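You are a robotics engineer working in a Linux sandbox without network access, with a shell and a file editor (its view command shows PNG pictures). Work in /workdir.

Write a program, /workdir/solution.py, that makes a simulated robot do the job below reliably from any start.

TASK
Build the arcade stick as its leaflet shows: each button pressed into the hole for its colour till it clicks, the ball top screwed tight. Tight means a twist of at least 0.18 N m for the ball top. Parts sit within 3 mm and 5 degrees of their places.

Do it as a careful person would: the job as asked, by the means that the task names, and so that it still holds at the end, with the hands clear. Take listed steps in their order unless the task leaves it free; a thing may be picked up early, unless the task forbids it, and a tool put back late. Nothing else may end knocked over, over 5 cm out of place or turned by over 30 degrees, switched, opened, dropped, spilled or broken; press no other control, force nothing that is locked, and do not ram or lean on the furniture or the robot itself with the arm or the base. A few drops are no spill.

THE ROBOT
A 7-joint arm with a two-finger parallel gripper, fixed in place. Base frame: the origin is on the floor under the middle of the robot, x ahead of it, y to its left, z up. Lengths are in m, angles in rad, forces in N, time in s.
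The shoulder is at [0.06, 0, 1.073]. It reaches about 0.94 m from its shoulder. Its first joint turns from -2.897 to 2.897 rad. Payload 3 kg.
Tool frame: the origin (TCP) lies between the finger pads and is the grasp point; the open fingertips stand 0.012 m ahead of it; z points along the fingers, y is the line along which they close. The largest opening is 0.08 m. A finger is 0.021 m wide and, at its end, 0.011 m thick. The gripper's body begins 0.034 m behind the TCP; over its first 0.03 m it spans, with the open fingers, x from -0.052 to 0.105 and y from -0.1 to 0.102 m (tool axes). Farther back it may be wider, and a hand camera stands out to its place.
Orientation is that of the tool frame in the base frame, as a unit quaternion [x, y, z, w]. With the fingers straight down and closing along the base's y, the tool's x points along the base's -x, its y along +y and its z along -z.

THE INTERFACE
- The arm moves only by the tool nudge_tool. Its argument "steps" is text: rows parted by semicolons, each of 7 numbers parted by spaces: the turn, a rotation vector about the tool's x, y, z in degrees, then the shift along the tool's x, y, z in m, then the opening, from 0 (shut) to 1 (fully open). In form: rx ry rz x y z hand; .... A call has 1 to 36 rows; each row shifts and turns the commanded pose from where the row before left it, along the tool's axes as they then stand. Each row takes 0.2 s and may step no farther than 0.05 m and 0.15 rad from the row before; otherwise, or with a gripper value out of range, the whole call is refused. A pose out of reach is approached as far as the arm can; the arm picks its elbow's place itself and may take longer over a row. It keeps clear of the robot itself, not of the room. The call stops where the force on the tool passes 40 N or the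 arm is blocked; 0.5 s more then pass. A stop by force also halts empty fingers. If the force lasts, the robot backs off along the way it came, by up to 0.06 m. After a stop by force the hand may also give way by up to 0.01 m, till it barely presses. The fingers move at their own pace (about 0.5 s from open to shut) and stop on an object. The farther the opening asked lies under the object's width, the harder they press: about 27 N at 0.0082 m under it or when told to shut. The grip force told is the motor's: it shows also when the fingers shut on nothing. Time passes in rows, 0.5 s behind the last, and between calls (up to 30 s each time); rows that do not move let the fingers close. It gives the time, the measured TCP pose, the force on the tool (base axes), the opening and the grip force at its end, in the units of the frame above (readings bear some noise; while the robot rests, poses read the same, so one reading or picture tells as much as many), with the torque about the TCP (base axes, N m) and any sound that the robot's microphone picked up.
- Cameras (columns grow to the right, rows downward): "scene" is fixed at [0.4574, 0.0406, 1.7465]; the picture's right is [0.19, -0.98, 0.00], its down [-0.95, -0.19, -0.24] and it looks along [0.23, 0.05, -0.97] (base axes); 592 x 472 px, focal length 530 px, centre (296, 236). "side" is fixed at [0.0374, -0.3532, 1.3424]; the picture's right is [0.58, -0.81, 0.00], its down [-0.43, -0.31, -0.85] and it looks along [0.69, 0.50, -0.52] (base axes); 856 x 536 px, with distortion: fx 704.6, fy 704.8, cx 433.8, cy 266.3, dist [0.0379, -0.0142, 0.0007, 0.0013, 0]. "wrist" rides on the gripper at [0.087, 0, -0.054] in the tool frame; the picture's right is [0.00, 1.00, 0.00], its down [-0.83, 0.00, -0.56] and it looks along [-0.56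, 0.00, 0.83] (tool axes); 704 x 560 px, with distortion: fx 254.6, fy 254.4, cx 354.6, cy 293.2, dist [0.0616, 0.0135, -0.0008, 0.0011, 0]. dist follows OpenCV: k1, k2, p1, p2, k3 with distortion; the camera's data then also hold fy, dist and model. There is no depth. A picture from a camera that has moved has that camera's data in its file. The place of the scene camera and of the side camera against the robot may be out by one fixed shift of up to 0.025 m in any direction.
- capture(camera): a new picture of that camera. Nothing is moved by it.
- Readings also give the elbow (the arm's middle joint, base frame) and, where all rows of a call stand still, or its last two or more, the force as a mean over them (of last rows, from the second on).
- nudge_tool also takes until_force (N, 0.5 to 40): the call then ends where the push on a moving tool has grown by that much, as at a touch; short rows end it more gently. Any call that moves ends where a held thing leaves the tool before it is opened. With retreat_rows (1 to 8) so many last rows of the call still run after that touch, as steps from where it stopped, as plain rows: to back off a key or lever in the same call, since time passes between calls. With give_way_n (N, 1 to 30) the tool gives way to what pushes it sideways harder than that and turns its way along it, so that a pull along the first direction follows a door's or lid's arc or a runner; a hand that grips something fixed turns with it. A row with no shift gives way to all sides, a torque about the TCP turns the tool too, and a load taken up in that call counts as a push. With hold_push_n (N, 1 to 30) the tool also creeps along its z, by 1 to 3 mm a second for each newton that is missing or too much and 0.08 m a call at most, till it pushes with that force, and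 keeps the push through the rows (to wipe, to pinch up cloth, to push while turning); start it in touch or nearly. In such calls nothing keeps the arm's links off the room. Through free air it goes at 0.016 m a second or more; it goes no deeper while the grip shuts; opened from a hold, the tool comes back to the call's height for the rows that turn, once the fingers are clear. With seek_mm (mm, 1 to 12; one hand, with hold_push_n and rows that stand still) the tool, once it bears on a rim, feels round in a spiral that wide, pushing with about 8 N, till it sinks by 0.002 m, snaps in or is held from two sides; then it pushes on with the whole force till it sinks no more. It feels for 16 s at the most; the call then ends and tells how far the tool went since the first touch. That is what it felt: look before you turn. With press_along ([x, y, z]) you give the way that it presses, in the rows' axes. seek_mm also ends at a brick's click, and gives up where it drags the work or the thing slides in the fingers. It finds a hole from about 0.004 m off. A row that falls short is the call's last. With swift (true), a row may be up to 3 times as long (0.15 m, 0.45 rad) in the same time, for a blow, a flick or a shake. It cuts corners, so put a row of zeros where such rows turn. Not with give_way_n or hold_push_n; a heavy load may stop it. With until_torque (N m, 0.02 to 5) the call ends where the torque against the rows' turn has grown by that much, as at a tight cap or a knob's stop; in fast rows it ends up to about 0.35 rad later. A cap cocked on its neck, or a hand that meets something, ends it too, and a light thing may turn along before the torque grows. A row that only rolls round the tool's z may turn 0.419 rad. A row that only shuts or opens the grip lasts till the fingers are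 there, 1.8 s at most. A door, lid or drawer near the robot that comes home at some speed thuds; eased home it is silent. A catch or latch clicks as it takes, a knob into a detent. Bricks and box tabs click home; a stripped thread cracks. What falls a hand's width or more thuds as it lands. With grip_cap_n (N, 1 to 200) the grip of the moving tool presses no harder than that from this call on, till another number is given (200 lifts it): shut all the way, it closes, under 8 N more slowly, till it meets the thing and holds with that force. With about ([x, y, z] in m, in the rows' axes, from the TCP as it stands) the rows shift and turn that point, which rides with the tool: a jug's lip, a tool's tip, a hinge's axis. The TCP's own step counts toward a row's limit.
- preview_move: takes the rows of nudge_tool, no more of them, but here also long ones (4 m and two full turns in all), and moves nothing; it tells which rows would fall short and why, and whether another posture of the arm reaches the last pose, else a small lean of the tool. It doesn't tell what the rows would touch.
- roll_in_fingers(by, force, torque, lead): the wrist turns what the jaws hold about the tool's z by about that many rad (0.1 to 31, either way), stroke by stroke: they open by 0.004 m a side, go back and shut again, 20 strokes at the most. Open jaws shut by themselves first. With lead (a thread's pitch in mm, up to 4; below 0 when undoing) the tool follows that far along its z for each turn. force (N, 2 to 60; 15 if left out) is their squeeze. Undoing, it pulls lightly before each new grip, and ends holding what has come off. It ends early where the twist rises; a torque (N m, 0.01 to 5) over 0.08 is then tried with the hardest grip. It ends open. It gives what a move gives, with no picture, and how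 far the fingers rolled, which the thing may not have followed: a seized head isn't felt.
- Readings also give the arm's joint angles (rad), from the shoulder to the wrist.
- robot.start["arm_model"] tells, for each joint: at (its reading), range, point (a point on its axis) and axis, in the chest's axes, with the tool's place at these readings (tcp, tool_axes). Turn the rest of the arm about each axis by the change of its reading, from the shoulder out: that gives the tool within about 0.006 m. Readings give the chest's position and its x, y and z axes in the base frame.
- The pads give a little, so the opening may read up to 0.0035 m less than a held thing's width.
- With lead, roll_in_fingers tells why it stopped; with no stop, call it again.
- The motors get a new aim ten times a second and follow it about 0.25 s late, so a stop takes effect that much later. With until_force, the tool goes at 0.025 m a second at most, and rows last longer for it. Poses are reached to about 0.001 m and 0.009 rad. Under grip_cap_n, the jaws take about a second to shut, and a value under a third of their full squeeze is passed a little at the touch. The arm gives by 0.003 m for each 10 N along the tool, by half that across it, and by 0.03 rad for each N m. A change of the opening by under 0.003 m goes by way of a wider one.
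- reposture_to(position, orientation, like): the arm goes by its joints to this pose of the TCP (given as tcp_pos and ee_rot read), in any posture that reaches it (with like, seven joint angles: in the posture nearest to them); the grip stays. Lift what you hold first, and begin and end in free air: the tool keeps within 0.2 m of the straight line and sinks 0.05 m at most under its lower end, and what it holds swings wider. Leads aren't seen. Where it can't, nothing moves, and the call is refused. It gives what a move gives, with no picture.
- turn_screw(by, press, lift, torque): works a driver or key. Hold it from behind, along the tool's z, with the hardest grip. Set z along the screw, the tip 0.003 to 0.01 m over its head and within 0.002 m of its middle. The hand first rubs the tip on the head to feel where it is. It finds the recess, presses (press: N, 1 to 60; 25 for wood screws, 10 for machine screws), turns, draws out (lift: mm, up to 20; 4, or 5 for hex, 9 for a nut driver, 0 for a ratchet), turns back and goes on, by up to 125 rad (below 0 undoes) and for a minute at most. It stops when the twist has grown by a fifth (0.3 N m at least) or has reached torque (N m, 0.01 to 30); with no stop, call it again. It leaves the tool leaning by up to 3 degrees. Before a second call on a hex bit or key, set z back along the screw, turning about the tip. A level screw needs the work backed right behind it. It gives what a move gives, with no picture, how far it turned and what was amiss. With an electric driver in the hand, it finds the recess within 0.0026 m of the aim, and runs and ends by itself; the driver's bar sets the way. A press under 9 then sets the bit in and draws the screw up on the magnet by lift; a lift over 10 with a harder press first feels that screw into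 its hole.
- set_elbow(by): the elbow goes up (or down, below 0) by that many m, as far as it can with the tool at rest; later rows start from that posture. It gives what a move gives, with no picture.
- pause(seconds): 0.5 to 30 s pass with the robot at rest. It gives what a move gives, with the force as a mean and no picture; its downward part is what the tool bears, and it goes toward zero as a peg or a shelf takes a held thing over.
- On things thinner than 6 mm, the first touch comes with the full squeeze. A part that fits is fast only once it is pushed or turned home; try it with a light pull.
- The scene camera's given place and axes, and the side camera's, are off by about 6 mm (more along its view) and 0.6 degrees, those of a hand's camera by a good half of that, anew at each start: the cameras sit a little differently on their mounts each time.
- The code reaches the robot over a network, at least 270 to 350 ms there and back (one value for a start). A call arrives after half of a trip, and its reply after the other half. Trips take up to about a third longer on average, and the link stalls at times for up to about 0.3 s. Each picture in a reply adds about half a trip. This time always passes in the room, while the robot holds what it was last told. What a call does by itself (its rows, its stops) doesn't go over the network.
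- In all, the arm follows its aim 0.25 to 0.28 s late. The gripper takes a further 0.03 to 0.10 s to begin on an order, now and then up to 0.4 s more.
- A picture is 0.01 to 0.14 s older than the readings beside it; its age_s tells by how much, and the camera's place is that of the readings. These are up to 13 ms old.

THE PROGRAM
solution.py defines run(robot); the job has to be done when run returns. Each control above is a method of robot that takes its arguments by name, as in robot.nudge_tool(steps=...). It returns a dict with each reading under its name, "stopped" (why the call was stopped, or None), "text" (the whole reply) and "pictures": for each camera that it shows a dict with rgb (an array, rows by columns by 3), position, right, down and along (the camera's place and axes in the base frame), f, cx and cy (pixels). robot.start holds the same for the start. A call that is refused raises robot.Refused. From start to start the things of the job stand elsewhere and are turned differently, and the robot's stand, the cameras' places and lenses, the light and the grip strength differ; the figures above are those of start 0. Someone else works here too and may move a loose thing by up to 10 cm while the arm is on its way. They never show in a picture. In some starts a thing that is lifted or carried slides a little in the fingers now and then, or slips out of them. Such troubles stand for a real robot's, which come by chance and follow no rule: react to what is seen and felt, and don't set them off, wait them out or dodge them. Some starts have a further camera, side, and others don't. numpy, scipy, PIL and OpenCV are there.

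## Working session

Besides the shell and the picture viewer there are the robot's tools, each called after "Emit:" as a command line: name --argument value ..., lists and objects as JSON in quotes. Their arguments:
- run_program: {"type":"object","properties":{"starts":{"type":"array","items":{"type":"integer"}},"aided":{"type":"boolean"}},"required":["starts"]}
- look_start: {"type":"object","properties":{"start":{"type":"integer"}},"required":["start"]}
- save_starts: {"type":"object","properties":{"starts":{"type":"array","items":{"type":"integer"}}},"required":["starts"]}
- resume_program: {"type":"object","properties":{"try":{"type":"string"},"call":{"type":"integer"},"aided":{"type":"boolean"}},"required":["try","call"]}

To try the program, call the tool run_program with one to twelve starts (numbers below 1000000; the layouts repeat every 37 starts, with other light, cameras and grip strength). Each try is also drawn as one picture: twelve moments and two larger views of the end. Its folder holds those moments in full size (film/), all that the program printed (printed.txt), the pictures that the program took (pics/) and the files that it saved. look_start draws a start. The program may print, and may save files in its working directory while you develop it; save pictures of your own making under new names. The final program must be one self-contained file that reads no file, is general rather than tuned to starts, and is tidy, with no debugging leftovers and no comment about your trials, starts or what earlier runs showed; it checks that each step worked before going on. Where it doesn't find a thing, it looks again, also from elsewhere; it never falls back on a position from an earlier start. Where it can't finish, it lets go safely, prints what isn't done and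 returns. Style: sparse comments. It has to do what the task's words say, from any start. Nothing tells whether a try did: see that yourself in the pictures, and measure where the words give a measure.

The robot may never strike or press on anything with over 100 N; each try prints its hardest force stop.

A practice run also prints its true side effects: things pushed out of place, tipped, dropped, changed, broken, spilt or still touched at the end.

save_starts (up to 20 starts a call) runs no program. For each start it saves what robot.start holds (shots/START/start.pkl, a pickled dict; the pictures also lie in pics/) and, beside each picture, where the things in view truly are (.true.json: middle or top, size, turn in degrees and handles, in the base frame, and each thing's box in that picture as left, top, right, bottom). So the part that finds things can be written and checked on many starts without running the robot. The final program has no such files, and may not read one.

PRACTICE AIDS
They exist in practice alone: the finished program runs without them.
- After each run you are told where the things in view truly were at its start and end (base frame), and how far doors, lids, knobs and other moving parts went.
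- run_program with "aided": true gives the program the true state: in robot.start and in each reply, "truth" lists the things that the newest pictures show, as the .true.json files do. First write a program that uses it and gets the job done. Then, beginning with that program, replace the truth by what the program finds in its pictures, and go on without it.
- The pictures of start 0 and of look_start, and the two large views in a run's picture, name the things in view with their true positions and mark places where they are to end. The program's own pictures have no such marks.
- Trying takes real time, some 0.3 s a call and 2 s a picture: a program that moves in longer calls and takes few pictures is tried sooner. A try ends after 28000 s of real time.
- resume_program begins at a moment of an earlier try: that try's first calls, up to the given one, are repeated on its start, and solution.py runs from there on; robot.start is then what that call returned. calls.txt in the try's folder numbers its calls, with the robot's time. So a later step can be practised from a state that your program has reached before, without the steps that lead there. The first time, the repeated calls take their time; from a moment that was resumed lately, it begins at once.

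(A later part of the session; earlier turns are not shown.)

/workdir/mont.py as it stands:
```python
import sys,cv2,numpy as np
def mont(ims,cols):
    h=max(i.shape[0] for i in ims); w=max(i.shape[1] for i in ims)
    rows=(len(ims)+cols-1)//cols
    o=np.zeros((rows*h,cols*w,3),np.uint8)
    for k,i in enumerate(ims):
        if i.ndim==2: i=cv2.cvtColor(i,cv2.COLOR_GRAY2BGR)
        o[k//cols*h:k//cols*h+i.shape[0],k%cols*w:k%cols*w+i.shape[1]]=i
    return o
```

```bash
cd /workdir && cat src/dbg.py; echo -----; cat lg.py; echo ----; cat rp.py; echo ----; cat build.py; ls runs | tail -30; ls runs/018_start46
```

```text
# ---- practice-only tracing
import pickle, time, traceback, sys
np.set_printoptions(suppress=True, precision=1, linewidth=200)
LOG = open('log.txt', 'w'); SHOTS = []
def say(*a): print(*a, file=LOG, flush=True)
class Spy:
    def __init__(s, robot): s.r = robot; s.start = robot.start; s.Refused = robot.Refused; s.truth = None; s.n = 0; s.t = 0
    def __getattr__(s, name):
        f = getattr(s.r, name)
        def call(**k):
            r = f(**k); s.n += 1
            if name == 'capture': s.truth = r.get('truth'); s.pic = r['pictures']['wrist']; return r
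            if 'tcp_pos' not in r: return r
            s.t = r['time']
            skip = ('time','tcp_pos','ee_rot','ft_force','moment','grip_width','grip_force','joint angles','elbow','joints allow','chest')
            extra = [l for l in r['text'].split('\n') if not l.startswith(skip)]
            fr = sys._getframe(1); who = []
            while fr: who.append(fr.f_code.co_name); fr = fr.f_back
            who = [w for w in who if w in vars(Builder) and w != 'attempt'][:3]
            say(s.n, name[:5], '<'.join(who), 't%.0f' % s.t, 'rows', k.get('steps','').count(';')+1, np.array(r['tcp_pos'])*1000, 'F', r['ft_force'], 'Mz', r['moment'][2], 'w%.1f' % (r['grip_width']*1000), 'q', np.array(r['joint angles']), extra or '', r['stopped'] or '')
            return r
        return call
_look, _observe, _plan, _run = Builder.look, Builder.observe, Builder.plan, run
NAME = {'start':'small','sleeve':'shaft','washer':'dust','ball':'ball'}
def terr(b, p):
    T = [a for a in b.robot.truth or [] if a['name'].startswith(NAME.get(p.kind, 'arcade b'))]
    if not T: return ''
    a = min(T, key=lambda a: np.linalg.norm(p.centre - a['centre'])); return 'err%s tilt%d' % ((p.centre - a['centre'])*1000, a['tilt'])
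def look(b):
    v = _look(b); sc = b.scene; fr = sys._getframe(1); who = []
    while fr: who.append(fr.f_code.co_name); fr = fr.f_back
    who = [w for w in who if w in vars(Builder) and w not in ('attempt', 'observe')][:2]
    pic = dict(b.robot.pic); pic['rgb'] = cv2.imencode('.png', pic['rgb'])[1]
    SHOTS.append(dict(pic=pic, p=v.tool_position, R=v.tool_axes, w=v.gap, truth=b.robot.truth, n=b.robot.n, who=who, held=b.held and (b.held.kind, b.held.centre, b.held.axis),
        state=dict(correction=sc.correction, edge_bias=sc.edge_bias, white=sc.white, desk=sc.desk, case=sc.case, stand=sc.stand, placed=dict(sc.placed))))
    say(b.robot.n, 'LOOK #%d' % (len(SHOTS)-1), who, 'cpu%.0f' % time.process_time(), ('held ' + b.held.kind + ' ' + terr(b, b.carried())) if b.held else '')
    if b.held:
        a = min([a for a in b.robot.truth or [] if a['name'].startswith(NAME.get(b.held.kind, 'arcade b'))], key=lambda a: np.linalg.norm(b.arm.position - a['centre']), default=None)
        if a: say('    in hand', (a['centre'] - b.arm.position) @ b.arm.axes * 1000, 'believed', b.held.centre * 1000)
    return v
ORACLE = False
def observe(b):
    v = _observe(b); sc = b.scene
    if ORACLE:
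        for kind in ('start', 'sleeve', 'washer'):
            a = next((a for a in b.robot.truth or [] if a['name'].startswith(NAME[kind])), None)
            if a and sc.count_loose(kind) and not (b.held and b.held.kind == kind) and a['tilt'] < 10:
                sc.loose = [p for p in sc.loose if p.kind != kind and distance(p.centre, np.array(a['centre'])) > .015] + [Part(kind, np.array(a['centre']), UP, .9)]
    T = [a for a in b.robot.truth or [] if 'case' in a['name']]
    near = min(sc.loose, key=lambda p: distance(p.centre, b.arm.position), default=None)
    say('    case', v.case_seen, sc.case[:3]*1000, (sc.case[:2]-T[0]['centre'][:2])*1000 if T else '', 'loose', ' '.join(p.kind[:2]+'%d' % (p.match*100)+('L' if p.axis[2] < .9 else '') for p in sc.loose),
        ('| near %s %s %s' % (near.kind, near.centre*1000, terr(b, near))) if near and distance(near.centre, b.arm.position) < .03 else '')
    return v
def plan(b, goals, costs, gap, *a, **k):
    try: i, route = _plan(b, goals, costs, gap, *a, **k)
    except Setback:
        say('    NO PLAN', goals[0], b.gaps(goals, gap, *a, **k).max(0)*1000); raise
    g = route[-1]; say('    plan', g[:3]*1000, 'spin %.0f pitch %.0f' % (np.degrees(g[3]-b.arm.bearing(g)), np.degrees(g[4])), 'legs', len(route), 'gaps', np.minimum(b.gaps(g[None], gap, *a, **k)[0]*1000, 99).astype(int))
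    return i, route
Builder.look, Builder.observe, Builder.plan = look, observe, plan
_recover = Builder.recover
def recover(b, setback):
    print('again@%d:' % b.robot.n, setback); say('!!!! SETBACK', setback); _recover(b, setback)
Builder.recover = recover
_init = Builder.__init__
def init(b, robot):
    global B; B = b; _init(b, robot)
Builder.__init__ = init
def run(robot):
    spy = Spy(robot)
    try: _run(spy)
    except Exception: print(traceback.format_exc()[-600:]); say(traceback.format_exc())
    finally:
        print('calls', spy.n, 'pics', len(SHOTS), 'simt', spy.t, 'cpu', round(time.process_time()))
        sc = B.scene
        pickle.dump(SHOTS, open('shots.pkl', 'wb'))
        if sc.grid: pickle.dump({k: getattr(sc, k) for k in ('to_mat','to_tall','to_sheet','off_desk','walls')} | dict(corner=sc.grid.corner), open('map.pkl', 'wb'))
-----
import sys,re,glob
# lg.py START|dir [from] [to] [pattern]
d=sorted(glob.glob('runs/*_start%s'%sys.argv[1]))[-1] if sys.argv[1].isdigit() else sys.argv[1]
a,b=(int(sys.argv[2]),int(sys.argv[3])) if len(sys.argv)>3 else (0,10**6)
pat=sys.argv[4] if len(sys.argv)>4 else ''
n=0
for l in open(d+'/log.txt'):
    m=re.match(r'(\d+) ',l)
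    if m: n=int(m.group(1))
    if not a<=n<=b: continue
    l=re.sub(r"\['mean force[^\]]*\]'\]",'',l.rstrip())
    l=re.sub(r"'mean force[^\]]*\]',? ?",'',l)
    l=re.sub(r" q \[[^\]]*\]",'',l)
    l=re.sub(r"nudge (move<)*",'',l)
    l=re.sub(r"stopped in row (\d+): the force on the tool changed.*",r'TOUCH\1',l)
    l=re.sub(r"\s+",' ',l)
    l=re.sub(r"loose [^|]*",'',l) if 'loose' not in pat else l
    if re.search(pat,l): print(l[:200])
----
"""replay helper: rp.load(start or dir) -> shots; rp.view(shot) -> (scene, view)"""
import sys,glob,pickle,os
from mont import *
ns={}
for p in ('a_see','b_arm'): exec(compile(open(f'/workdir/src/{p}.py').read(),p,'exec'),ns)
globals().update({k:v for k,v in ns.items() if not k.startswith('__')})
np.set_printoptions(suppress=True,precision=1,linewidth=200)
def rdir(s): return sorted(glob.glob(f'/workdir/runs/*_start{s}'))[-1] if str(s).isdigit() else s
def load(s):
    S=pickle.load(open(rdir(s)+'/shots.pkl','rb'))
    for c in S: c['dir']=rdir(s)
    return S
def rgb(c): return cv2.imdecode(c['pic']['rgb'],1)
def view(c,state=None,mp=True):
    sc=Scene()
    for k,v in (state or c['state']).items(): setattr(sc,k,v)
    if '013_start41' in c['dir'] and sc.case is not None: sc.case=sc.case+[0,0,.0014,0]; sc.desk=sc.case[2]-CASE_HEIGHT
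    if mp and os.path.exists(c['dir']+'/map.pkl') and c['who'][0] not in ('find_case','calibrate','survey'):
        m=pickle.load(open(c['dir']+'/map.pkl','rb'))
        for k in ('to_mat','to_tall','to_sheet','off_desk','walls'): setattr(sc,k,m[k])
        sc.grid=Grid(m['corner']+.72,sc.desk,.72,4*MM)
    pic=dict(c['pic']); pic['rgb']=rgb(c)
    return sc,sc.prepare(View(pic,c['p'],c['R'],c['w']))
def held(c):
    if not c['held']: return None
    k,ce,ax=c['held']; return Part(k,c['p']+c['R']@ce,c['R']@ax)
def draw(im,v,pts,col=(0,255,0),s=1,off=(0,0)):
    h=cv2.convexHull(np.round(((v.project(pts)+.5-off)*s-.5)*8).astype(np.int32)); cv2.polylines(im,[h],True,col,1,cv2.LINE_AA,3)
if __name__=='__main__':
    S=load(sys.argv[1]); idx=[int(i) for i in sys.argv[2].split(',')]
    x0,y0,x1,y1=map(int,sys.argv[3].split(',')) if len(sys.argv)>3 else (0,0,704,560)
    cols=int(sys.argv[4]) if len(sys.argv)>4 else 3
    W=min(1400//cols,900); ims=[]
    for i in idx:
        im=cv2.resize(rgb(S[i])[y0:y1,x0:x1,::-1],None,fx=W/(x1-x0),fy=W/(x1-x0),interpolation=cv2.INTER_CUBIC)
        cv2.putText(im,'#%d %s'%(i,S[i]['who'][0]),(5,20),0,.6,(0,0,255),2); ims.append(im)
    cv2.imwrite('v/a.png',mont(ims,cols))
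----
import sys
parts=['a_see','b_arm','c_job']+sys.argv[1:]
text=''.join(open(f'src/{p}.py').read() for p in parts)
compile(text,'solution.py','exec')
open('solution.py','w').write(text); print('built',parts,text.count('\n'),'lines')
005_start4
006_start9
007_start9
008_start9
009_start9
010_start9
011_start16
011_start36
012_start37
012_start42
012_start44
012_start47
012_start52
012_start53
012_start56
012_start63
012_start65
012_start68
012_start72
012_start73
013_start41
014_start46
014_start51
015_start46
015_start51
016_start51
017_start51
018_start46
018_start51
018_start54
calls.txt
film
film.png
log.txt
map.pkl
pics
printed.txt
shots.pkl
solution.py
```

```bash
cd /workdir && grep -n "40" runs/018_start46/log.txt | grep -i "stopped" | cut -c1-260 | head; echo; python lg.py 46 270 400 | grep -v "plan\|case True" | tail -50; cat runs/018_start46/printed.txt
```

```text
86:56 nudge move<feel<insert t174 rows 20 [493.5 240.5 816.9] F [1.0, 0.7, -0.2] Mz 0.0 w25.7 q [-0.2  0.4  0.6  2.4 -0.5  0.5 -0.7] ["stopped in row 14: the force on the tool changed by as much as was asked; the commanded pose now lies on the row's line, as f
88:58 nudge move<feel<insert t180 rows 14 [493.5 240.7 811.7] F [0.2, -0.6, -1.0] Mz 0.01 w25.7 q [-0.1  0.4  0.6  2.4 -0.6  0.5 -0.7] ['mean force: [2.63, 0.26, -0.08]', "stopped in row 14: the force on the tool changed by as much as was asked; the commanded 
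93:62 nudge move<feel<press_home t190 rows 34 [494.2 240.7 814. ] F [0.2, -0.4, 0.1] Mz -0.01 w0.0 q [-0.1  0.4  0.6  2.4 -0.5  0.5 -0.7] ['heard: snap', "stopped in row 23: the force on the tool changed by as much as was asked; the commanded pose now lies on 
269:169 nudge move<feel<press_home t492 rows 34 [394.2 209.8 814.3] F [0.7, 0.1, 0.3] Mz 0.01 w0.1 q [ 0.1  0.2  0.4  2.7 -0.2  0.3  0.6] ['heard: snap', 'stops so far: 1, the hardest at 40 N', 'stopped in row 24: the force on the tool passed its limit at 40 N
301:188 nudge move<feel<press_home t542 rows 33 [410.8 178.1 814. ] F [1.0, -0.2, -0.6] Mz 0.0 w0.0 q [ 0.1  0.2  0.3  2.7 -0.2  0.3  0.5] ['heard: snap', 'stops so far: 1, the hardest at 40 N', "stopped in row 24: the force on the tool changed by as much as w
333:207 nudge move<feel<press_home t597 rows 36 [412.7 143.6 814.9] F [0.5, 0.0, 0.1] Mz 0.0 w0.1 q [-0.7  0.3  0.9  2.7 -0.7  0.3 -0.4] ['heard: snap', 'stops so far: 2, the hardest at 40 N', 'stopped in row 24: the force on the tool passed its limit at 40 N 
368:228 nudge move<feel<press_home t660 rows 34 [406.3 103.9 814.7] F [0.0, 0.3, 0.1] Mz -0.01 w0.0 q [ 0.2  0.1  0.   2.8 -0.   0.2 -0.2] ['heard: snap', 'stops so far: 2, the hardest at 40 N', "stopped in row 23: the force on the tool changed by as much as w
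395:243 nudge move<feel<insert t704 rows 36 [419.2 291.4 834.6] F [0.3, -0.3, -0.4] Mz 0.02 w13.8 q [ 0.5  0.2  0.2  2.5 -0.1  0.4  0.3] ['stops so far: 2, the hardest at 40 N', "stopped in row 27: the force on the tool changed by as much as was asked; the com
457:279 nudge move<feel<start_thread t793 rows 22 [416.2 290.4 849.1] F [-0.2, 0.3, 0.3] Mz 0.01 w32.9 q [ 0.1  0.2  0.5  2.5 -0.2  0.4 -1.8] ['stops so far: 2, the hardest at 40 N', "stopped in row 13: the force on the tool changed by as much as was asked; th
463:283 nudge move<feel<start_thread t800 rows 13 [419.5 290.8 843.3] F [-2.8, 5.0, 1.2] Mz -0.01 w32.8 q [ 0.6  0.2  0.1  2.5 -0.   0.4  1.1] ['stops so far: 2, the hardest at 40 N', "stopped in row 2: the force on the tool changed by as much as was asked; th

270 LOOK #82 ['pick', 'pick_upright'] cpu141
 case False [428.9 206.9 793.6] [-0.1 0.9] | near ball [603.9 240.4 756.5] err[-1.1 0.4 0.5] tilt0
271 feel<pick t775 rows 19 [605.5 242.1 758.1] F [-0.8, -0.2, -0.5] Mz -0.01 w45.7 ['stops so far: 2, the hardest at 40 N']
272 pick<pick_upright<fit_ball t776 rows 2 [605.5 242.1 758. ] F [-0.2, -0.3, 0.1] Mz 0.01 w33.1 ['stops so far: 2, the hardest at 40 N']
273 LOOK #83 ['pick', 'pick_upright'] cpu142
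274 pick t779 rows 7 [605.1 241.6 880.4] F [-1.2, -0.8, 0.3] Mz 0.0 w33.1 ['stops so far: 2, the hardest at 40 N']
275 line_up t785 rows 23 [416.7 291.5 879.8] F [-0.6, -0.8, -0.4] Mz -0.04 w33.1 ['stops so far: 2, the hardest at 40 N']
276 LOOK #84 ['line_up', 'start_thread'] cpu143 held ball err[ 0.2 0.7 -0.5] tilt3
 in hand [2.2 0.7 0.8] believed [ 2. -0. 1.3]
277 feel<line_up t789 rows 9 [416.8 290.9 854.8] F [0.0, -0.6, -0.4] Mz 0.02 w33.1 ['stops so far: 2, the hardest at 40 N']
278 LOOK #85 ['line_up', 'start_thread'] cpu143 held ball err[ 0.8 0.7 -0.6] tilt3
 in hand [1.7 1. 0.7] believed [ 2. -0. 1.3]
279 feel<start_thread t793 rows 22 [416.2 290.4 849.1] F [-0.2, 0.3, 0.3] Mz 0.01 w32.9 ['stops so far: 2, the hardest at 40 N', "TOUCH13
280 LOOK #86 ['start_thread', 'fit_ball'] cpu144 held ball err[ 0.6 0.5 -0.5] tilt3
 in hand [1.7 0.7 0.8] believed [ 2. -0. 1.3]
281 start_thread<fit_ball t798 rows 17 [419.5 290.8 843.3] F [-5.4, 5.6, 5.2] Mz 0.02 w32.8 ['stops so far: 2, the hardest at 40 N']
282 LOOK #87 ['start_thread', 'fit_ball'] cpu144 held ball err[-2.1 0.4 -0. ] tilt0
 in hand [-0.1 0.4 1.3] believed [ 2. -0. 1.3]
283 feel<start_thread t800 rows 13 [419.5 290.8 843.3] F [-2.8, 5.0, 1.2] Mz -0.01 w32.8 ['stops so far: 2, the hardest at 40 N', "TOUCH2
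284 start_thread t802 rows 3 [419.5 290.8 843.3] F [-4.1, 7.7, 0.7] Mz -0.02 w32.8 ['stops so far: 2, the hardest at 40 N']
285 roll_ fit_ball t862 rows 1 [418.9 291. 840.6] F [0.3, -0.3, -0.1] Mz 0.0 w50.5 ['stops so far: 2, the hardest at 40 N', 'fingers rolled: 16.406', 'strokes: 6']
286 roll_ fit_ball t908 rows 1 [418.9 290.9 840.4] F [0.0, 0.4, -0.6] Mz 0.0 w50.0 ['stops so far: 2, the hardest at 40 N', 'fingers rolled: 7.208', 'strokes: 5', 'stopped: the twist at the wrist rose
287 fit_ball t909 rows 2 [418.9 290.9 840.4] F [-0.7, 0.1, 0.1] Mz 0.05 w50.0 ['stops so far: 2, the hardest at 40 N']
288 fit_ball t912 rows 9 [419. 291.2 900.4] F [-0.8, -0.2, -0.3] Mz -0.01 w50.0 ['stops so far: 2, the hardest at 40 N']
289 travel t916 rows 16 [ 429.2 206.9 1020.4] F [-0.4, 0.4, 0.6] Mz 0.0 w50.0 ['stops so far: 2, the hardest at 40 N']
290 LOOK #88 ['view_from_above'] cpu144
calls 290 pics 89 simt 916.5 cpu 145
```

```bash
cd /workdir && sed -i "s/'joints allow','chest')/'joints allow','chest','stops so far')/" src/dbg.py && sed -i "s/    l=re.sub(r\"\\\\s+\",' ',l)/    l=re.sub(r\"'stops so far[^']*',? ?\",'',l).replace('[]','')\n    l=re.sub(r\"\\\\s+\",' ',l)/" lg.py && python lg.py 46 160 172; sed -n 269p runs/018_start46/log.txt;  echo; python lg.py 46 232 266 | grep -v "plan"
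```

```text
160 LOOK #52 ['line_up', 'insert'] cpu100 held purple err[-0.5 -0.6 -0.2] tilt0
 in hand [ 1.4 0.5 13. ] believed [ 1.9 0. 13.2]
 case True [428.8 206.4 793.6] [-0.2 0.4] 
 plan [397.7 210.8 810.8] spin -24 pitch 0 legs 4 gaps [99 99 88 99 57 99 9 3 9 99]
161 feel<insert t472 rows 20 [398.9 211.4 818.3] F [-1.2, 0.0, 0.1] Mz 0.01 w31.8 ["TOUCH11
162 insert t473 rows 3 [399.8 210.3 821.1] F [-0.1, -0.3, 0.2] Mz -0.02 w31.8 
163 feel<insert t476 rows 16 [396.6 211.8 817.7] F [0.7, -2.7, 1.7] Mz 0.02 w31.8 ["TOUCH12
164 insert t478 rows 3 [396.7 211.8 819.7] F [0.3, 0.3, 0.0] Mz 0.01 w31.8 
165 feel<insert t482 rows 14 [398. 210.5 811.6] F [-0.4, -0.1, -0.4] Mz 0.0 w31.8 
166 let_go<insert<fit_button t483 rows 2 [398. 210.5 811.7] F [-0.2, -0.9, -0.5] Mz 0.0 w37.8 
167 insert t485 rows 5 [398.1 211.3 830.9] F [0.4, -0.2, 0.1] Mz -0.03 w37.8 
 plan [395.7 210.5 817.6] spin -25 pitch 0 legs 4 gaps [99 99 91 99 64 99 10 10 15 99]
168 press_home t487 rows 3 [396.2 209.7 833.9] F [-0.2, -0.4, 0.4] Mz 0.01 w0.1 
169 feel<press_home t492 rows 34 [394.2 209.8 814.3] F [0.7, 0.1, 0.3] Mz 0.01 w0.1 ['heard: snap', 'stopped in row 24: the force on the tool passed its limit at 40 N (the readings are from after the 
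170 press_home t494 rows 3 [394.5 210.8 819.3] F [-0.2, -0.1, -0.4] Mz -0.01 w0.1 
171 press_home t495 rows 3 [395.1 210. 834.3] F [-0.5, 0.3, -0.2] Mz -0.01 w0.1 
 plan [344.7 450.8 766.5] spin -50 pitch 0 legs 4 gaps [82 99 99 99 13 99 99 7 63 99]
172 pick t499 rows 13 [344.7 451. 879.3] F [0.2, 1.1, 0.2] Mz 0.01 w44.2 
169 nudge move<feel<press_home t492 rows 34 [394.2 209.8 814.3] F [0.7, 0.1, 0.3] Mz 0.01 w0.1 q [ 0.1  0.2  0.4  2.7 -0.2  0.3  0.6] ['heard: snap', 'stops so far: 1, the hardest at 40 N', 'stopped in row 24: the force on the tool passed its limit at 40 N (the readings are from after the stop); the commanded pose is now the measured one'] stopped in row 24: the force on the tool passed its limit at 40 N (the readings are from after the stop); the commanded pose is now the measured one

232 LOOK #68 ['pick', 'pick_upright'] cpu123
 case False [428.6 206.6 793.6] [-0.4 0.6] | near sleeve [675. 454. 754.] err[0. 0. 0.] tilt0
233 feel<pick t676 rows 21 [673.5 452.6 793.6] F [-0.2, 0.1, 0.2] Mz 0.01 w25.1 
234 LOOK #69 ['pick', 'pick_upright'] cpu126
 case False [428.6 206.6 793.6] [-0.4 0.6] | near sleeve [675. 454. 754.] err[0. 0. 0.] tilt0
235 feel<pick t683 rows 19 [674.6 454.9 765.3] F [-0.2, 1.1, -0.6] Mz 0.02 w25.1 
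236 pick<pick_upright<fit_on_shaft t684 rows 2 [674.6 454.9 765.5] F [0.0, -0.7, 0.1] Mz 0.02 w13.9 
237 LOOK #70 ['pick', 'pick_upright'] cpu127
238 pick t687 rows 6 [674.9 455.3 882. ] F [0.0, -1.2, 0.1] Mz 0.0 w13.8 
239 line_up t691 rows 13 [418.5 289.2 880.2] F [0.4, -0.8, 1.1] Mz -0.01 w13.8 
240 LOOK #71 ['line_up', 'insert'] cpu128 held sleeve err[-0.7 0.4 0.2] tilt1
 in hand [-0.1 -0.7 11.2] believed [ 0.3 -0. 11.1]
 case True [428.6 206.8 793.6] [-0.4 0.8] 
241 feel<line_up t695 rows 7 [418.9 292.1 858.1] F [0.5, -0.9, 0.0] Mz -0.03 w13.8 
242 LOOK #72 ['line_up', 'insert'] cpu129 held sleeve err[-0.1 -0. 0.2] tilt1
 in hand [ 0.2 -0. 11.2] believed [ 0.3 -0. 11.1]
 case True [428.8 206.7 793.6] [-0.2 0.7] 
243 feel<insert t704 rows 36 [419.2 291.4 834.6] F [0.3, -0.3, -0.4] Mz 0.02 w13.8 ["TOUCH27
244 let_go<insert<fit_on_shaft t705 rows 2 [419.2 292.4 834.4] F [0.1, -0.9, 0.2] Mz -0.03 w19.6 
245 insert t707 rows 5 [419.5 290.7 855. ] F [-0.1, 0.7, 0.6] Mz -0.01 w19.6 
246 fit_on_shaft t709 rows 4 [418.8 290.4 885.4] F [0.1, -0.7, 0.7] Mz 0.02 w19.6 
247 LOOK #73 ['fit_on_shaft'] cpu131
248 pick t713 rows 11 [609.4 442.6 881.8] F [-0.6, -0.6, 0.4] Mz 0.03 w50.5 
249 LOOK #74 ['pick', 'pick_upright'] cpu132
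 case False [428.8 206.7 793.6] [-0.2 0.7] | near washer [609. 440. 763.] err[0. 0. 0.] tilt0
250 feel<pick t721 rows 20 [609.4 439.1 796.2] F [-0.3, 0.8, -0.3] Mz 0.02 w50.5 
251 LOOK #75 ['pick', 'pick_upright'] cpu134
 case False [428.8 206.7 793.6] [-0.2 0.7] | near washer [609. 440. 763.] err[0. 0. 0.] tilt0
252 feel<pick t727 rows 17 [607.8 439. 768.3] F [1.1, -0.7, 0.0] Mz 0.0 w50.5 
253 pick<pick_upright<fit_on_shaft t729 rows 2 [607.8 439. 768.3] F [-0.4, -0.1, -0.2] Mz 0.0 w39.0 
254 LOOK #76 ['pick', 'pick_upright'] cpu135
255 pick t731 rows 6 [611.2 438.9 880.5] F [0.0, 0.6, 0.4] Mz -0.03 w39.0 
256 line_up t735 rows 11 [416. 290.1 879.9] F [-0.3, -0.4, -0.4] Mz 0.02 w39.0 
257 LOOK #77 ['line_up', 'insert'] cpu136 held washer err[ 0.5 -0.1 -0.3] tilt1
 in hand [-0.9 0.3 4.9] believed [-1.3 -0. 5.2]
 case True [428.7 206.8 793.6] [-0.3 0.8] 
258 feel<line_up t739 rows 11 [416.1 290.5 844.2] F [-0.4, -0.8, -0.4] Mz -0.01 w39.0 
259 LOOK #78 ['line_up', 'insert'] cpu137 held washer err[ 0.1 -0.2 -0.2] tilt1
 in hand [-1.3 0.2 5. ] believed [-1.3 -0. 5.2]
 case True [428.4 206.6 793.6] [-0.6 0.6] 
260 feel<insert t748 rows 33 [416.7 290.1 812.2] F [-0.3, -0.9, 0.1] Mz -0.01 w39.0 
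261 let_go<insert<fit_on_shaft t750 rows 2 [416.8 290.1 812.2] F [-0.2, -0.1, 0.1] Mz 0.01 w45.0 
262 insert t752 rows 5 [417.3 289.8 832.4] F [-1.0, 0.8, -0.3] Mz -0.02 w45.0 
263 fit_on_shaft t753 rows 4 [417.2 290.9 862.4] F [0.5, 0.0, 0.8] Mz 0.01 w45.0 
264 LOOK #79 ['fit_on_shaft'] cpu137
265 pick t757 rows 10 [603.5 240.9 881.3] F [-0.7, -0.1, -0.2] Mz 0.02 w45.7 
266 LOOK #80 ['pick', 'pick_upright'] cpu138
 case True [428.7 206.6 793.6] [-0.3 0.6] | near ball [604.5 240.3 756.5] err[-0.5 0.3 0.5] tilt0
```

```bash
cd /workdir && python lg.py 51 238 285 | grep -v "case True"; echo; python lg.py 54 30 72 | grep -v "case True"
```

```text
238 feel<insert t653 rows 14 [387.7 209. 819.4] F [0.9, 0.5, 0.7] Mz 0.01 w31.2 ["TOUCH11
239 insert t655 rows 3 [386.5 209.2 821.9] F [0.3, 0.1, 0.1] Mz 0.03 w31.2 
240 feel<insert t657 rows 13 [389.9 209.1 819. ] F [0.5, -0.6, 0.0] Mz -0.03 w31.2 ["TOUCH10
241 insert t659 rows 3 [390. 210.4 821.4] F [0.5, 0.1, 0.3] Mz -0.02 w31.2 
242 feel<insert t661 rows 12 [386.7 210.2 820.5] F [0.6, -0.9, 0.2] Mz 0.02 w31.2 ["TOUCH8
243 insert t663 rows 3 [386.5 210.7 822.9] F [-0.5, -1.4, -0.1] Mz 0.0 w31.2 
 plan [388.3 210. 815.5] spin 87 pitch -25 legs 4 gaps [99 33 99 99 58 99 3 3 99 99]
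244 line_up t665 rows 5 [387.8 209.5 881.3] F [-0.4, 0.6, -0.1] Mz 0.0 w31.2 
245 LOOK #69 ['line_up', 'insert'] cpu123 held orange err[ 1.8 -2. 0.8] tilt0
 in hand [ 3.6 0.5 13.8] believed [ 5.7 0. 11.9]
 plan [388.2 209.7 815.5] spin 87 pitch -25 legs 4 gaps [99 33 99 99 58 99 3 3 99 99]
246 feel<line_up t670 rows 14 [387.4 209.8 827.1] F [0.3, 0.0, 0.5] Mz -0.02 w31.2 
247 LOOK #70 ['line_up', 'insert'] cpu125 held orange err[ 1.4 -1.8 0.6] tilt0
 in hand [ 3.9 0.3 13.4] believed [ 5.7 0. 11.9]
 plan [388.1 210. 815.5] spin 87 pitch -25 legs 4 gaps [99 33 99 99 58 99 3 3 99 99]
248 feel<insert t675 rows 15 [388.6 208.7 818.6] F [0.5, -1.7, 0.9] Mz 0.01 w31.2 ["TOUCH11
249 insert t676 rows 3 [388.7 208.7 821.3] F [-0.1, 0.5, -0.2] Mz 0.02 w31.2 
250 feel<insert t678 rows 11 [388.7 212. 821.2] F [0.3, 0.0, 2.1] Mz 0.01 w31.2 ["TOUCH6
251 insert t680 rows 3 [388.4 212.5 823.6] F [-0.5, 0.0, -0.1] Mz 0.04 w31.2 
252 feel<insert t683 rows 15 [387.9 209.2 819.3] F [0.4, -0.8, 0.7] Mz 0.01 w31.2 ["TOUCH11
253 insert t684 rows 3 [386.2 209.3 822.9] F [-0.1, -0.7, -0.2] Mz 0.0 w31.2 
254 feel<insert t687 rows 13 [389.3 208.8 818.5] F [0.1, -0.3, 0.4] Mz -0.01 w31.2 ["TOUCH10
255 insert t688 rows 3 [389.3 209.7 821.7] F [0.2, 0.6, 0.8] Mz 0.02 w31.2 
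256 feel<insert t690 rows 11 [387.7 209.5 820. ] F [0.0, -1.0, 0.8] Mz 0.0 w31.2 ["TOUCH7
257 insert t692 rows 3 [387.9 209.9 823. ] F [0.1, -0.4, 0.1] Mz 0.01 w31.2 
 plan [388.1 210. 815.5] spin 87 pitch -25 legs 4 gaps [99 33 99 99 58 99 3 3 99 99]
258 line_up t694 rows 5 [386.8 209.7 880.6] F [0.2, -0.6, -0.1] Mz 0.01 w31.2 
259 LOOK #71 ['line_up', 'insert'] cpu126 held orange err[ 1.8 -2.1 1.6] tilt0
 in hand [ 3.9 0.5 14.5] believed [ 5.7 0. 11.9]
 plan [388.1 210.1 815.5] spin 87 pitch -25 legs 4 gaps [99 33 99 99 58 99 3 3 99 99]
260 feel<line_up t700 rows 14 [388.4 211.2 826.3] F [0.2, 0.2, -0.3] Mz 0.0 w31.2 
261 LOOK #72 ['line_up', 'insert'] cpu128 held orange err[ 2.3 -2.4 1.1] tilt0
 in hand [ 3.1 0.8 14.2] believed [ 5.7 0. 11.9]
 plan [388.1 209.8 815.5] spin 87 pitch -25 legs 4 gaps [99 33 99 99 58 99 3 3 99 99]
262 feel<insert t704 rows 16 [387.9 209. 819.4] F [0.6, -0.6, 0.3] Mz 0.0 w31.2 ["TOUCH12
263 insert t706 rows 3 [387.5 209.4 822.6] F [-0.6, 1.0, -1.1] Mz -0.01 w31.2 
264 feel<insert t708 rows 12 [388.8 209.8 820.2] F [-0.1, -1.8, 0.5] Mz 0.0 w31.2 ["TOUCH8
265 insert t710 rows 3 [388. 210.7 822.3] F [0.1, -1.0, 0.7] Mz -0.01 w31.2 
266 feel<insert t712 rows 11 [388.2 209. 818.8] F [0.4, -0.5, 1.4] Mz -0.03 w31.2 ["TOUCH9
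267 insert t714 rows 3 [386.9 209.8 821.5] F [-0.8, 0.1, 0.4] Mz 0.01 w31.2 
268 feel<insert t716 rows 12 [389.9 208.9 819.3] F [-0.4, -0.2, 0.2] Mz -0.01 w31.2 ["TOUCH9
269 insert t718 rows 3 [390.1 208.9 822.3] F [-0.2, -0.1, -0.3] Mz 0.02 w31.2 
270 feel<insert t720 rows 12 [388.4 211.4 821.3] F [-0.6, 0.2, 0.6] Mz -0.01 w31.2 ["TOUCH7
271 insert t721 rows 3 [388.4 211.5 823.9] F [-0.2, 0.5, -0.2] Mz 0.02 w31.2 
!!!! SETBACK the part does not go in
272 recover<recover t723 rows 4 [388.2 209.9 881. ] F [-0.2, 0.1, 0.1] Mz 0.0 w31.2 
273 LOOK #73 ['recover', 'recover'] cpu129 held orange err[ 1.9 -2.7 0.3] tilt0
 in hand [ 2.8 0.3 13.6] believed [ 5.7 0. 11.9]
 plan [605.2 198. 766.9] spin 145 pitch -25 legs 4 gaps [99 7 8 32 9 99 99 67 99 99]
274 set_down t733 rows 10 [604.5 199.9 878.8] F [0.2, 0.4, 0.0] Mz 0.02 w31.2 
275 LOOK #74 ['set_down', 'recover'] cpu136 held orange err[ 2.8 -0.1 0.5] tilt0
 in hand [ 3.5 0.6 13.5] believed [ 5.7 0. 11.9]
 plan [605.2 198. 766.9] spin 145 pitch -25 legs 4 gaps [99 7 8 32 9 99 99 66 99 99]
276 feel<set_down t746 rows 30 [602.6 197.5 773.7] F [0.5, -0.1, -0.6] Mz -0.01 w31.2 
277 feel<set_down t750 rows 22 [604.7 198.9 767.4] F [0.5, -0.6, 0.5] Mz -0.04 w31.2 ["TOUCH20
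278 let_go<set_down<recover t752 rows 2 [604.7 198.9 767.4] F [-0.3, -0.3, -0.2] Mz 0.0 w39.6 
279 set_down t754 rows 6 [605.4 198.8 798.3] F [-0.7, 0.4, -0.2] Mz -0.02 w39.6 
280 LOOK #75 ['set_down', 'recover'] cpu141
 plan [ 374.1 278.8 1020.7] spin 0 pitch 0 legs 4 gaps [99 99 99 99 99 99 99 99 99 99]
281 travel t761 rows 27 [ 372.2 278.9 1019.3] F [0.3, -0.2, 0.1] Mz 0.02 w39.6 
282 repos untwist<untwist<pick t764 rows 1 [ 372.2 278.8 1019.4] F [1.1, 0.4, 0.6] Mz -0.02 w39.6
 plan [604.6 199. 767.2] spin -13 pitch 0 legs 4 gaps [99 18 17 99 13 99 57 19 99 99]
283 pick t768 rows 12 [605.8 198.9 880. ] F [-0.9, 0.7, -0.2] Mz 0.0 w44.5 
284 LOOK #76 ['pick', 'pick_upright'] cpu143
 case False [409.9 310.5 794.3] [-3.1 0.5] | near orange [603.4 199.7 753.7] err[0.4 0.7 0.7] tilt0
 plan [603.4 199.7 767.2] spin -12 pitch 0 legs 4 gaps [99 19 16 99 13 99 56 19 99 99]
285 feel<pick t776 rows 20 [601.9 199.4 797.4] F [0.9, -0.1, 0.1] Mz -0.01 w44.5 

30 travel t87 rows 16 [345. 238.2 957.8] F [0.2, 0.0, -0.1] Mz 0.02 w80.0 
31 LOOK #14 ['view_from_above', 'tour'] cpu22
 plan [336.7 586.4 960.6] spin 0 pitch 0 legs 4 gaps [82 99 99 99 99 99 99 99 99 99]
32 travel t93 rows 15 [333.2 587.1 960.2] F [0.6, -0.5, 0.0] Mz 0.0 w80.0 
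33 LOOK #15 ['view_from_above', 'tour'] cpu24
 case False [520.9 284.1 794.2] [0.9 1.1] 
 plan [824.8 85.3 960.6] spin -0 pitch 0 legs 4 gaps [77 99 71 99 99 99 99 99 99 99]
34 travel t104 rows 27 [824.6 83.2 962.9] F [0.3, 0.6, -0.7] Mz -0.01 w80.0 
35 LOOK #16 ['view_from_above', 'tour'] cpu29
 case False [520.9 284.1 794.2] [0.9 1.1] 
 plan [ 598.2 -123.7 960.6] spin -0 pitch 0 legs 4 gaps [99 99 67 99 99 99 99 99 99 99]
36 travel t112 rows 14 [ 596.9 -121.8 960.5] F [-0.2, -0.5, -0.1] Mz 0.02 w80.0 
37 LOOK #17 ['view_from_above', 'tour'] cpu32
 case False [520.9 284.1 794.2] [0.9 1.1] 
 plan [664.4 390.9 960.6] spin -0 pitch 0 legs 4 gaps [99 99 99 99 99 99 99 99 99 99]
38 travel t120 rows 21 [663.7 393.3 960.9] F [0.2, 0.4, 0.4] Mz 0.05 w80.0 
39 LOOK #18 ['view_from_above', 'tour'] cpu35
 plan [543.8 625.7 960.6] spin 1 pitch 0 legs 4 gaps [28 99 99 99 99 99 99 99 99 99]
40 travel t127 rows 12 [546.1 622.1 960.3] F [-0.5, -0.3, -0.1] Mz 0.01 w80.0 
41 LOOK #19 ['view_from_above', 'tour'] cpu38
 case False [520.1 283.8 794.2] [0.1 0.8] 
 plan [502.3 133.8 960.6] spin -0 pitch 0 legs 4 gaps [99 99 94 99 99 99 99 99 99 99]
42 travel t135 rows 20 [501.5 133.8 959.3] F [0.2, -0.5, -0.8] Mz -0.03 w80.0 
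43 LOOK #20 ['view_from_above', 'tour'] cpu41
 plan [276.5 8.5 960.6] spin -0 pitch 30 legs 4 gaps [99 99 99 99 99 99 99 99 99 99]
44 travel t143 rows 12 [276.2 9.9 960.7] F [-0.2, -0.8, -0.4] Mz 0.0 w80.0 
45 LOOK #21 ['view_from_above', 'tour'] cpu44
 plan [315.8 408.1 960.6] spin 0 pitch 0 legs 4 gaps [99 99 99 99 99 99 99 99 99 99]
46 travel t151 rows 17 [314.7 406.6 960.2] F [-0.7, 1.0, 0.2] Mz -0.01 w80.0 
47 LOOK #22 ['view_from_above', 'tour'] cpu48
 plan [ 409.9 -187.1 960.6] spin 0 pitch 0 legs 4 gaps [99 99 67 99 99 99 99 99 99 99]
48 travel t160 rows 24 [ 408.4 -187.6 959.1] F [-0.1, 1.1, 0.6] Mz -0.01 w80.0 
49 LOOK #23 ['view_from_above', 'tour'] cpu50
 case False [520.4 283.8 794.2] [0.4 0.8] 
 plan [632. 654. 766.5] spin 11 pitch -25 legs 4 gaps [24 99 99 6 9 20 99 99 99 7]
50 pick t171 rows 32 [632.8 654.5 878.3] F [0.8, -0.4, -0.1] Mz 0.02 w38.3 
51 LOOK #24 ['pick', 'pick_upright'] cpu54
 case False [520.4 283.8 794.2] [0.4 0.8] | near start [632. 654. 753.] err[0. 0. 0.] tilt0
 plan [632. 654. 766.5] spin 11 pitch -25 legs 4 gaps [24 99 99 6 9 19 99 99 99 6]
52 feel<pick t178 rows 20 [631.4 653.3 799.1] F [-0.2, 0.2, 0.1] Mz -0.02 w38.3 
53 LOOK #25 ['pick', 'pick_upright'] cpu56
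 case False [520.4 283.8 794.2] [0.4 0.8] | near start [632. 654. 753.] err[0. 0. 0.] tilt0
 plan [632. 654. 766.5] spin 11 pitch -25 legs 4 gaps [24 99 99 6 9 19 99 99 99 6]
54 feel<pick t185 rows 20 [632.2 654.9 773.6] F [-0.4, 0.2, 0.4] Mz 0.01 w38.3 ["TOUCH17
!!!! SETBACK the fingers met something
55 recover<recover t187 rows 6 [633.8 654.2 879.9] F [-0.9, 0.1, 0.1] Mz -0.03 w38.3 
56 LOOK #26 ['recover', 'recover'] cpu57
 case False [520.4 283.8 794.2] [0.4 0.8] | near start [632. 654. 753.] err[0. 0. 0.] tilt0
 plan [632. 654. 766.5] spin 11 pitch -25 legs 4 gaps [24 99 99 6 9 19 99 99 99 6]
57 pick t191 rows 4 [631.1 655. 880.7] F [0.7, -0.2, -0.6] Mz 0.01 w38.3 
58 LOOK #27 ['pick', 'pick_upright'] cpu59
 case False [520.4 283.8 794.2] [0.4 0.8] | near start [632. 654. 753.] err[0. 0. 0.] tilt0
 plan [632. 654. 766.5] spin 11 pitch -25 legs 4 gaps [24 99 99 6 9 19 99 99 99 6]
59 feel<pick t198 rows 20 [631.3 654.3 796.6] F [-0.2, 0.5, 0.6] Mz -0.02 w38.3 
60 LOOK #28 ['pick', 'pick_upright'] cpu61
 case False [520.4 283.8 794.2] [0.4 0.8] | near start [632. 654. 753.] err[0. 0. 0.] tilt0
 plan [632. 654. 766.5] spin 11 pitch -25 legs 4 gaps [24 99 99 6 9 19 99 99 99 6]
61 feel<pick t205 rows 19 [631.7 654.8 772.9] F [0.4, 0.5, -0.3] Mz 0.01 w38.3 ["TOUCH16
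!!!! SETBACK the fingers met something
62 recover<recover t207 rows 6 [632.4 653.1 881.6] F [-0.4, 0.3, -0.2] Mz 0.01 w38.3 
63 LOOK #29 ['recover', 'recover'] cpu63
 case False [520.4 283.8 794.2] [0.4 0.8] | near start [632. 654. 753.] err[0. 0. 0.] tilt0
 plan [632. 654. 766.5] spin 11 pitch -25 legs 4 gaps [24 99 99 6 9 19 99 99 99 6]
64 pick t211 rows 3 [632.2 655.8 880.6] F [0.0, 0.1, 0.4] Mz -0.04 w38.3 
65 LOOK #30 ['pick', 'pick_upright'] cpu65
 case False [520.4 283.8 794.2] [0.4 0.8] | near start [632. 654. 753.] err[0. 0. 0.] tilt0
 plan [632. 654. 766.5] spin 11 pitch -25 legs 4 gaps [24 99 99 6 9 19 99 99 99 6]
66 feel<pick t218 rows 20 [631.3 654.5 795.7] F [-0.5, -0.1, 0.7] Mz -0.01 w38.3 
67 LOOK #31 ['pick', 'pick_upright'] cpu67
 case False [520.4 283.8 794.2] [0.4 0.8] | near start [632. 654. 753.] err[0. 0. 0.] tilt0
 plan [632. 654. 766.5] spin 11 pitch -25 legs 4 gaps [24 99 99 6 9 19 99 99 99 6]
68 feel<pick t225 rows 18 [631.9 655.1 770.6] F [-0.2, 0.5, 0.1] Mz -0.03 w38.3 ["TOUCH17
!!!! SETBACK the fingers met something
69 recover<recover t227 rows 6 [631.7 655.1 879.9] F [0.8, -0.9, 0.6] Mz 0.01 w38.3 
70 LOOK #32 ['recover', 'recover'] cpu69
 case False [520.4 283.8 794.2] [0.4 0.8] | near start [632. 654. 753.] err[0. 0. 0.] tilt0
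 plan [632. 654. 766.5] spin 11 pitch -25 legs 4 gaps [24 99 99 6 9 19 99 99 99 6]
71 pick t232 rows 4 [632.8 654.1 881.7] F [0.1, 0.7, -0.2] Mz 0.01 w38.3 
72 LOOK #33 ['pick', 'pick_upright'] cpu71
 case False [520.4 283.8 794.2] [0.4 0.8] | near start [632. 654. 753.] err[0. 0. 0.] tilt0
 plan [632. 654. 766.5] spin 11 pitch -25 legs 4 gaps [24 99 99 6 9 19 99 99 99 6]
```

```bash
cd /workdir && ls runs/018_start54/film; cat runs/018_start54/printed.txt; python rp.py 54 19,24,25,31 0,0,704,560 2; python lg.py 51 200 238 | grep -v "case True" | head -30
```

```text
00_0s.png
01_48s.png
02_87s.png
03_135s.png
04_171s.png
05_256s.png
06_327s.png
07_459s.png
08_573s.png
09_785s.png
10_925s.png
11_1134s.png
again@54: the fingers met something
again@61: the fingers met something
again@68: the fingers met something
calls 356 pics 113 simt 1133.2 cpu 230
200 LOOK #61 ['line_up', 'insert'] cpu109 held teal err[ 0.2 -0. 5.2] tilt0
 in hand [ 0.2 0.2 18.5] believed [ 0.1 0. 13.3]
 plan [394.3 245.8 817.1] spin 16 pitch 0 legs 4 gaps [99 98 99 99 63 99 1 8 88 99]
201 feel<insert t565 rows 14 [394.5 245.6 816.7] F [0.0, 0.9, -0.5] Mz -0.01 w31.3 
202 let_go<insert<fit_button t566 rows 2 [394.6 245.6 816.8] F [-0.6, -0.9, -0.3] Mz 0.0 w37.7 
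203 insert t568 rows 5 [394.4 245.2 836.4] F [-0.3, 0.2, -1.0] Mz 0.02 w37.7 
 plan [394.2 245.7 818.3] spin 16 pitch 0 legs 4 gaps [99 98 99 99 64 99 5 10 88 99]
204 press_home t570 rows 3 [394.4 245.5 835.2] F [1.0, -0.7, 0.7] Mz 0.01 w0.0 
205 feel<press_home t576 rows 34 [395. 245.9 814. ] F [0.1, 0.3, 1.7] Mz 0.01 w0.0 ['heard: snap', "TOUCH24
206 press_home t577 rows 3 [394.2 246.9 818.4] F [-0.2, -0.3, -1.0] Mz -0.01 w0.0 
207 press_home t578 rows 3 [394.7 245.3 834.6] F [-0.1, -0.4, 0.6] Mz 0.0 w0.0 
 plan [656. 622.6 767.2] spin -16 pitch -25 legs 4 gaps [21 99 99 23 10 8 99 97 99 8]
208 pick t585 rows 20 [655.8 621.5 880.9] F [-0.5, 0.4, 0.4] Mz 0.01 w44.2 
209 LOOK #62 ['pick', 'pick_upright'] cpu113
 case False [413.2 310.2 794.3] [0.2 0.2] | near orange [656.9 623.1 753.7] err[0.9 0.1 0.7] tilt0
 plan [656.9 623.1 767.2] spin -16 pitch -25 legs 4 gaps [20 99 99 22 10 8 99 98 99 8]
210 feel<pick t592 rows 20 [658.1 624. 797.1] F [-0.5, 0.7, 0.2] Mz -0.01 w44.2 
211 LOOK #63 ['pick', 'pick_upright'] cpu115
 case False [413.2 310.2 794.3] [0.2 0.2] | near orange [654.4 622.1 753.7] err[-1.6 -0.9 0.7] tilt0
 plan [654.4 622.1 767.2] spin -16 pitch -25 legs 4 gaps [21 99 99 24 10 8 99 96 99 10]
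212 feel<pick t599 rows 19 [655.1 622. 767.5] F [-0.4, 0.8, 0.4] Mz -0.02 w44.2 
213 pick<pick_upright<fit_button t600 rows 2 [655.1 621.9 767.4] F [-0.6, 0.3, 0.6] Mz 0.01 w31.2 
214 LOOK #64 ['pick', 'pick_upright'] cpu117
215 pick t603 rows 6 [655.9 622.2 880.9] F [1.0, -0.2, -0.2] Mz 0.0 w31.2 
 plan [388.1 209.9 815.5] spin 87 pitch -25 legs 4 gaps [99 33 99 99 58 99 3 3 99 99]
216 line_up t608 rows 19 [386.7 211. 879.2] F [0.1, 0.4, -0.4] Mz 0.01 w31.2 
217 LOOK #65 ['line_up', 'insert'] cpu117 held orange err[ 2.3 -1.8 0.2] tilt0
 in hand [ 3.3 1.1 13.2] believed [ 5.7 0. 11.9]
 plan [388.2 209.4 815.5] spin 87 pitch -25 legs 4 gaps [99 33 99 99 58 99 3 3 99 99]
218 feel<line_up t613 rows 14 [387.6 209.9 827.2] F [-0.4, 0.2, 0.2] Mz 0.01 w31.2 
```

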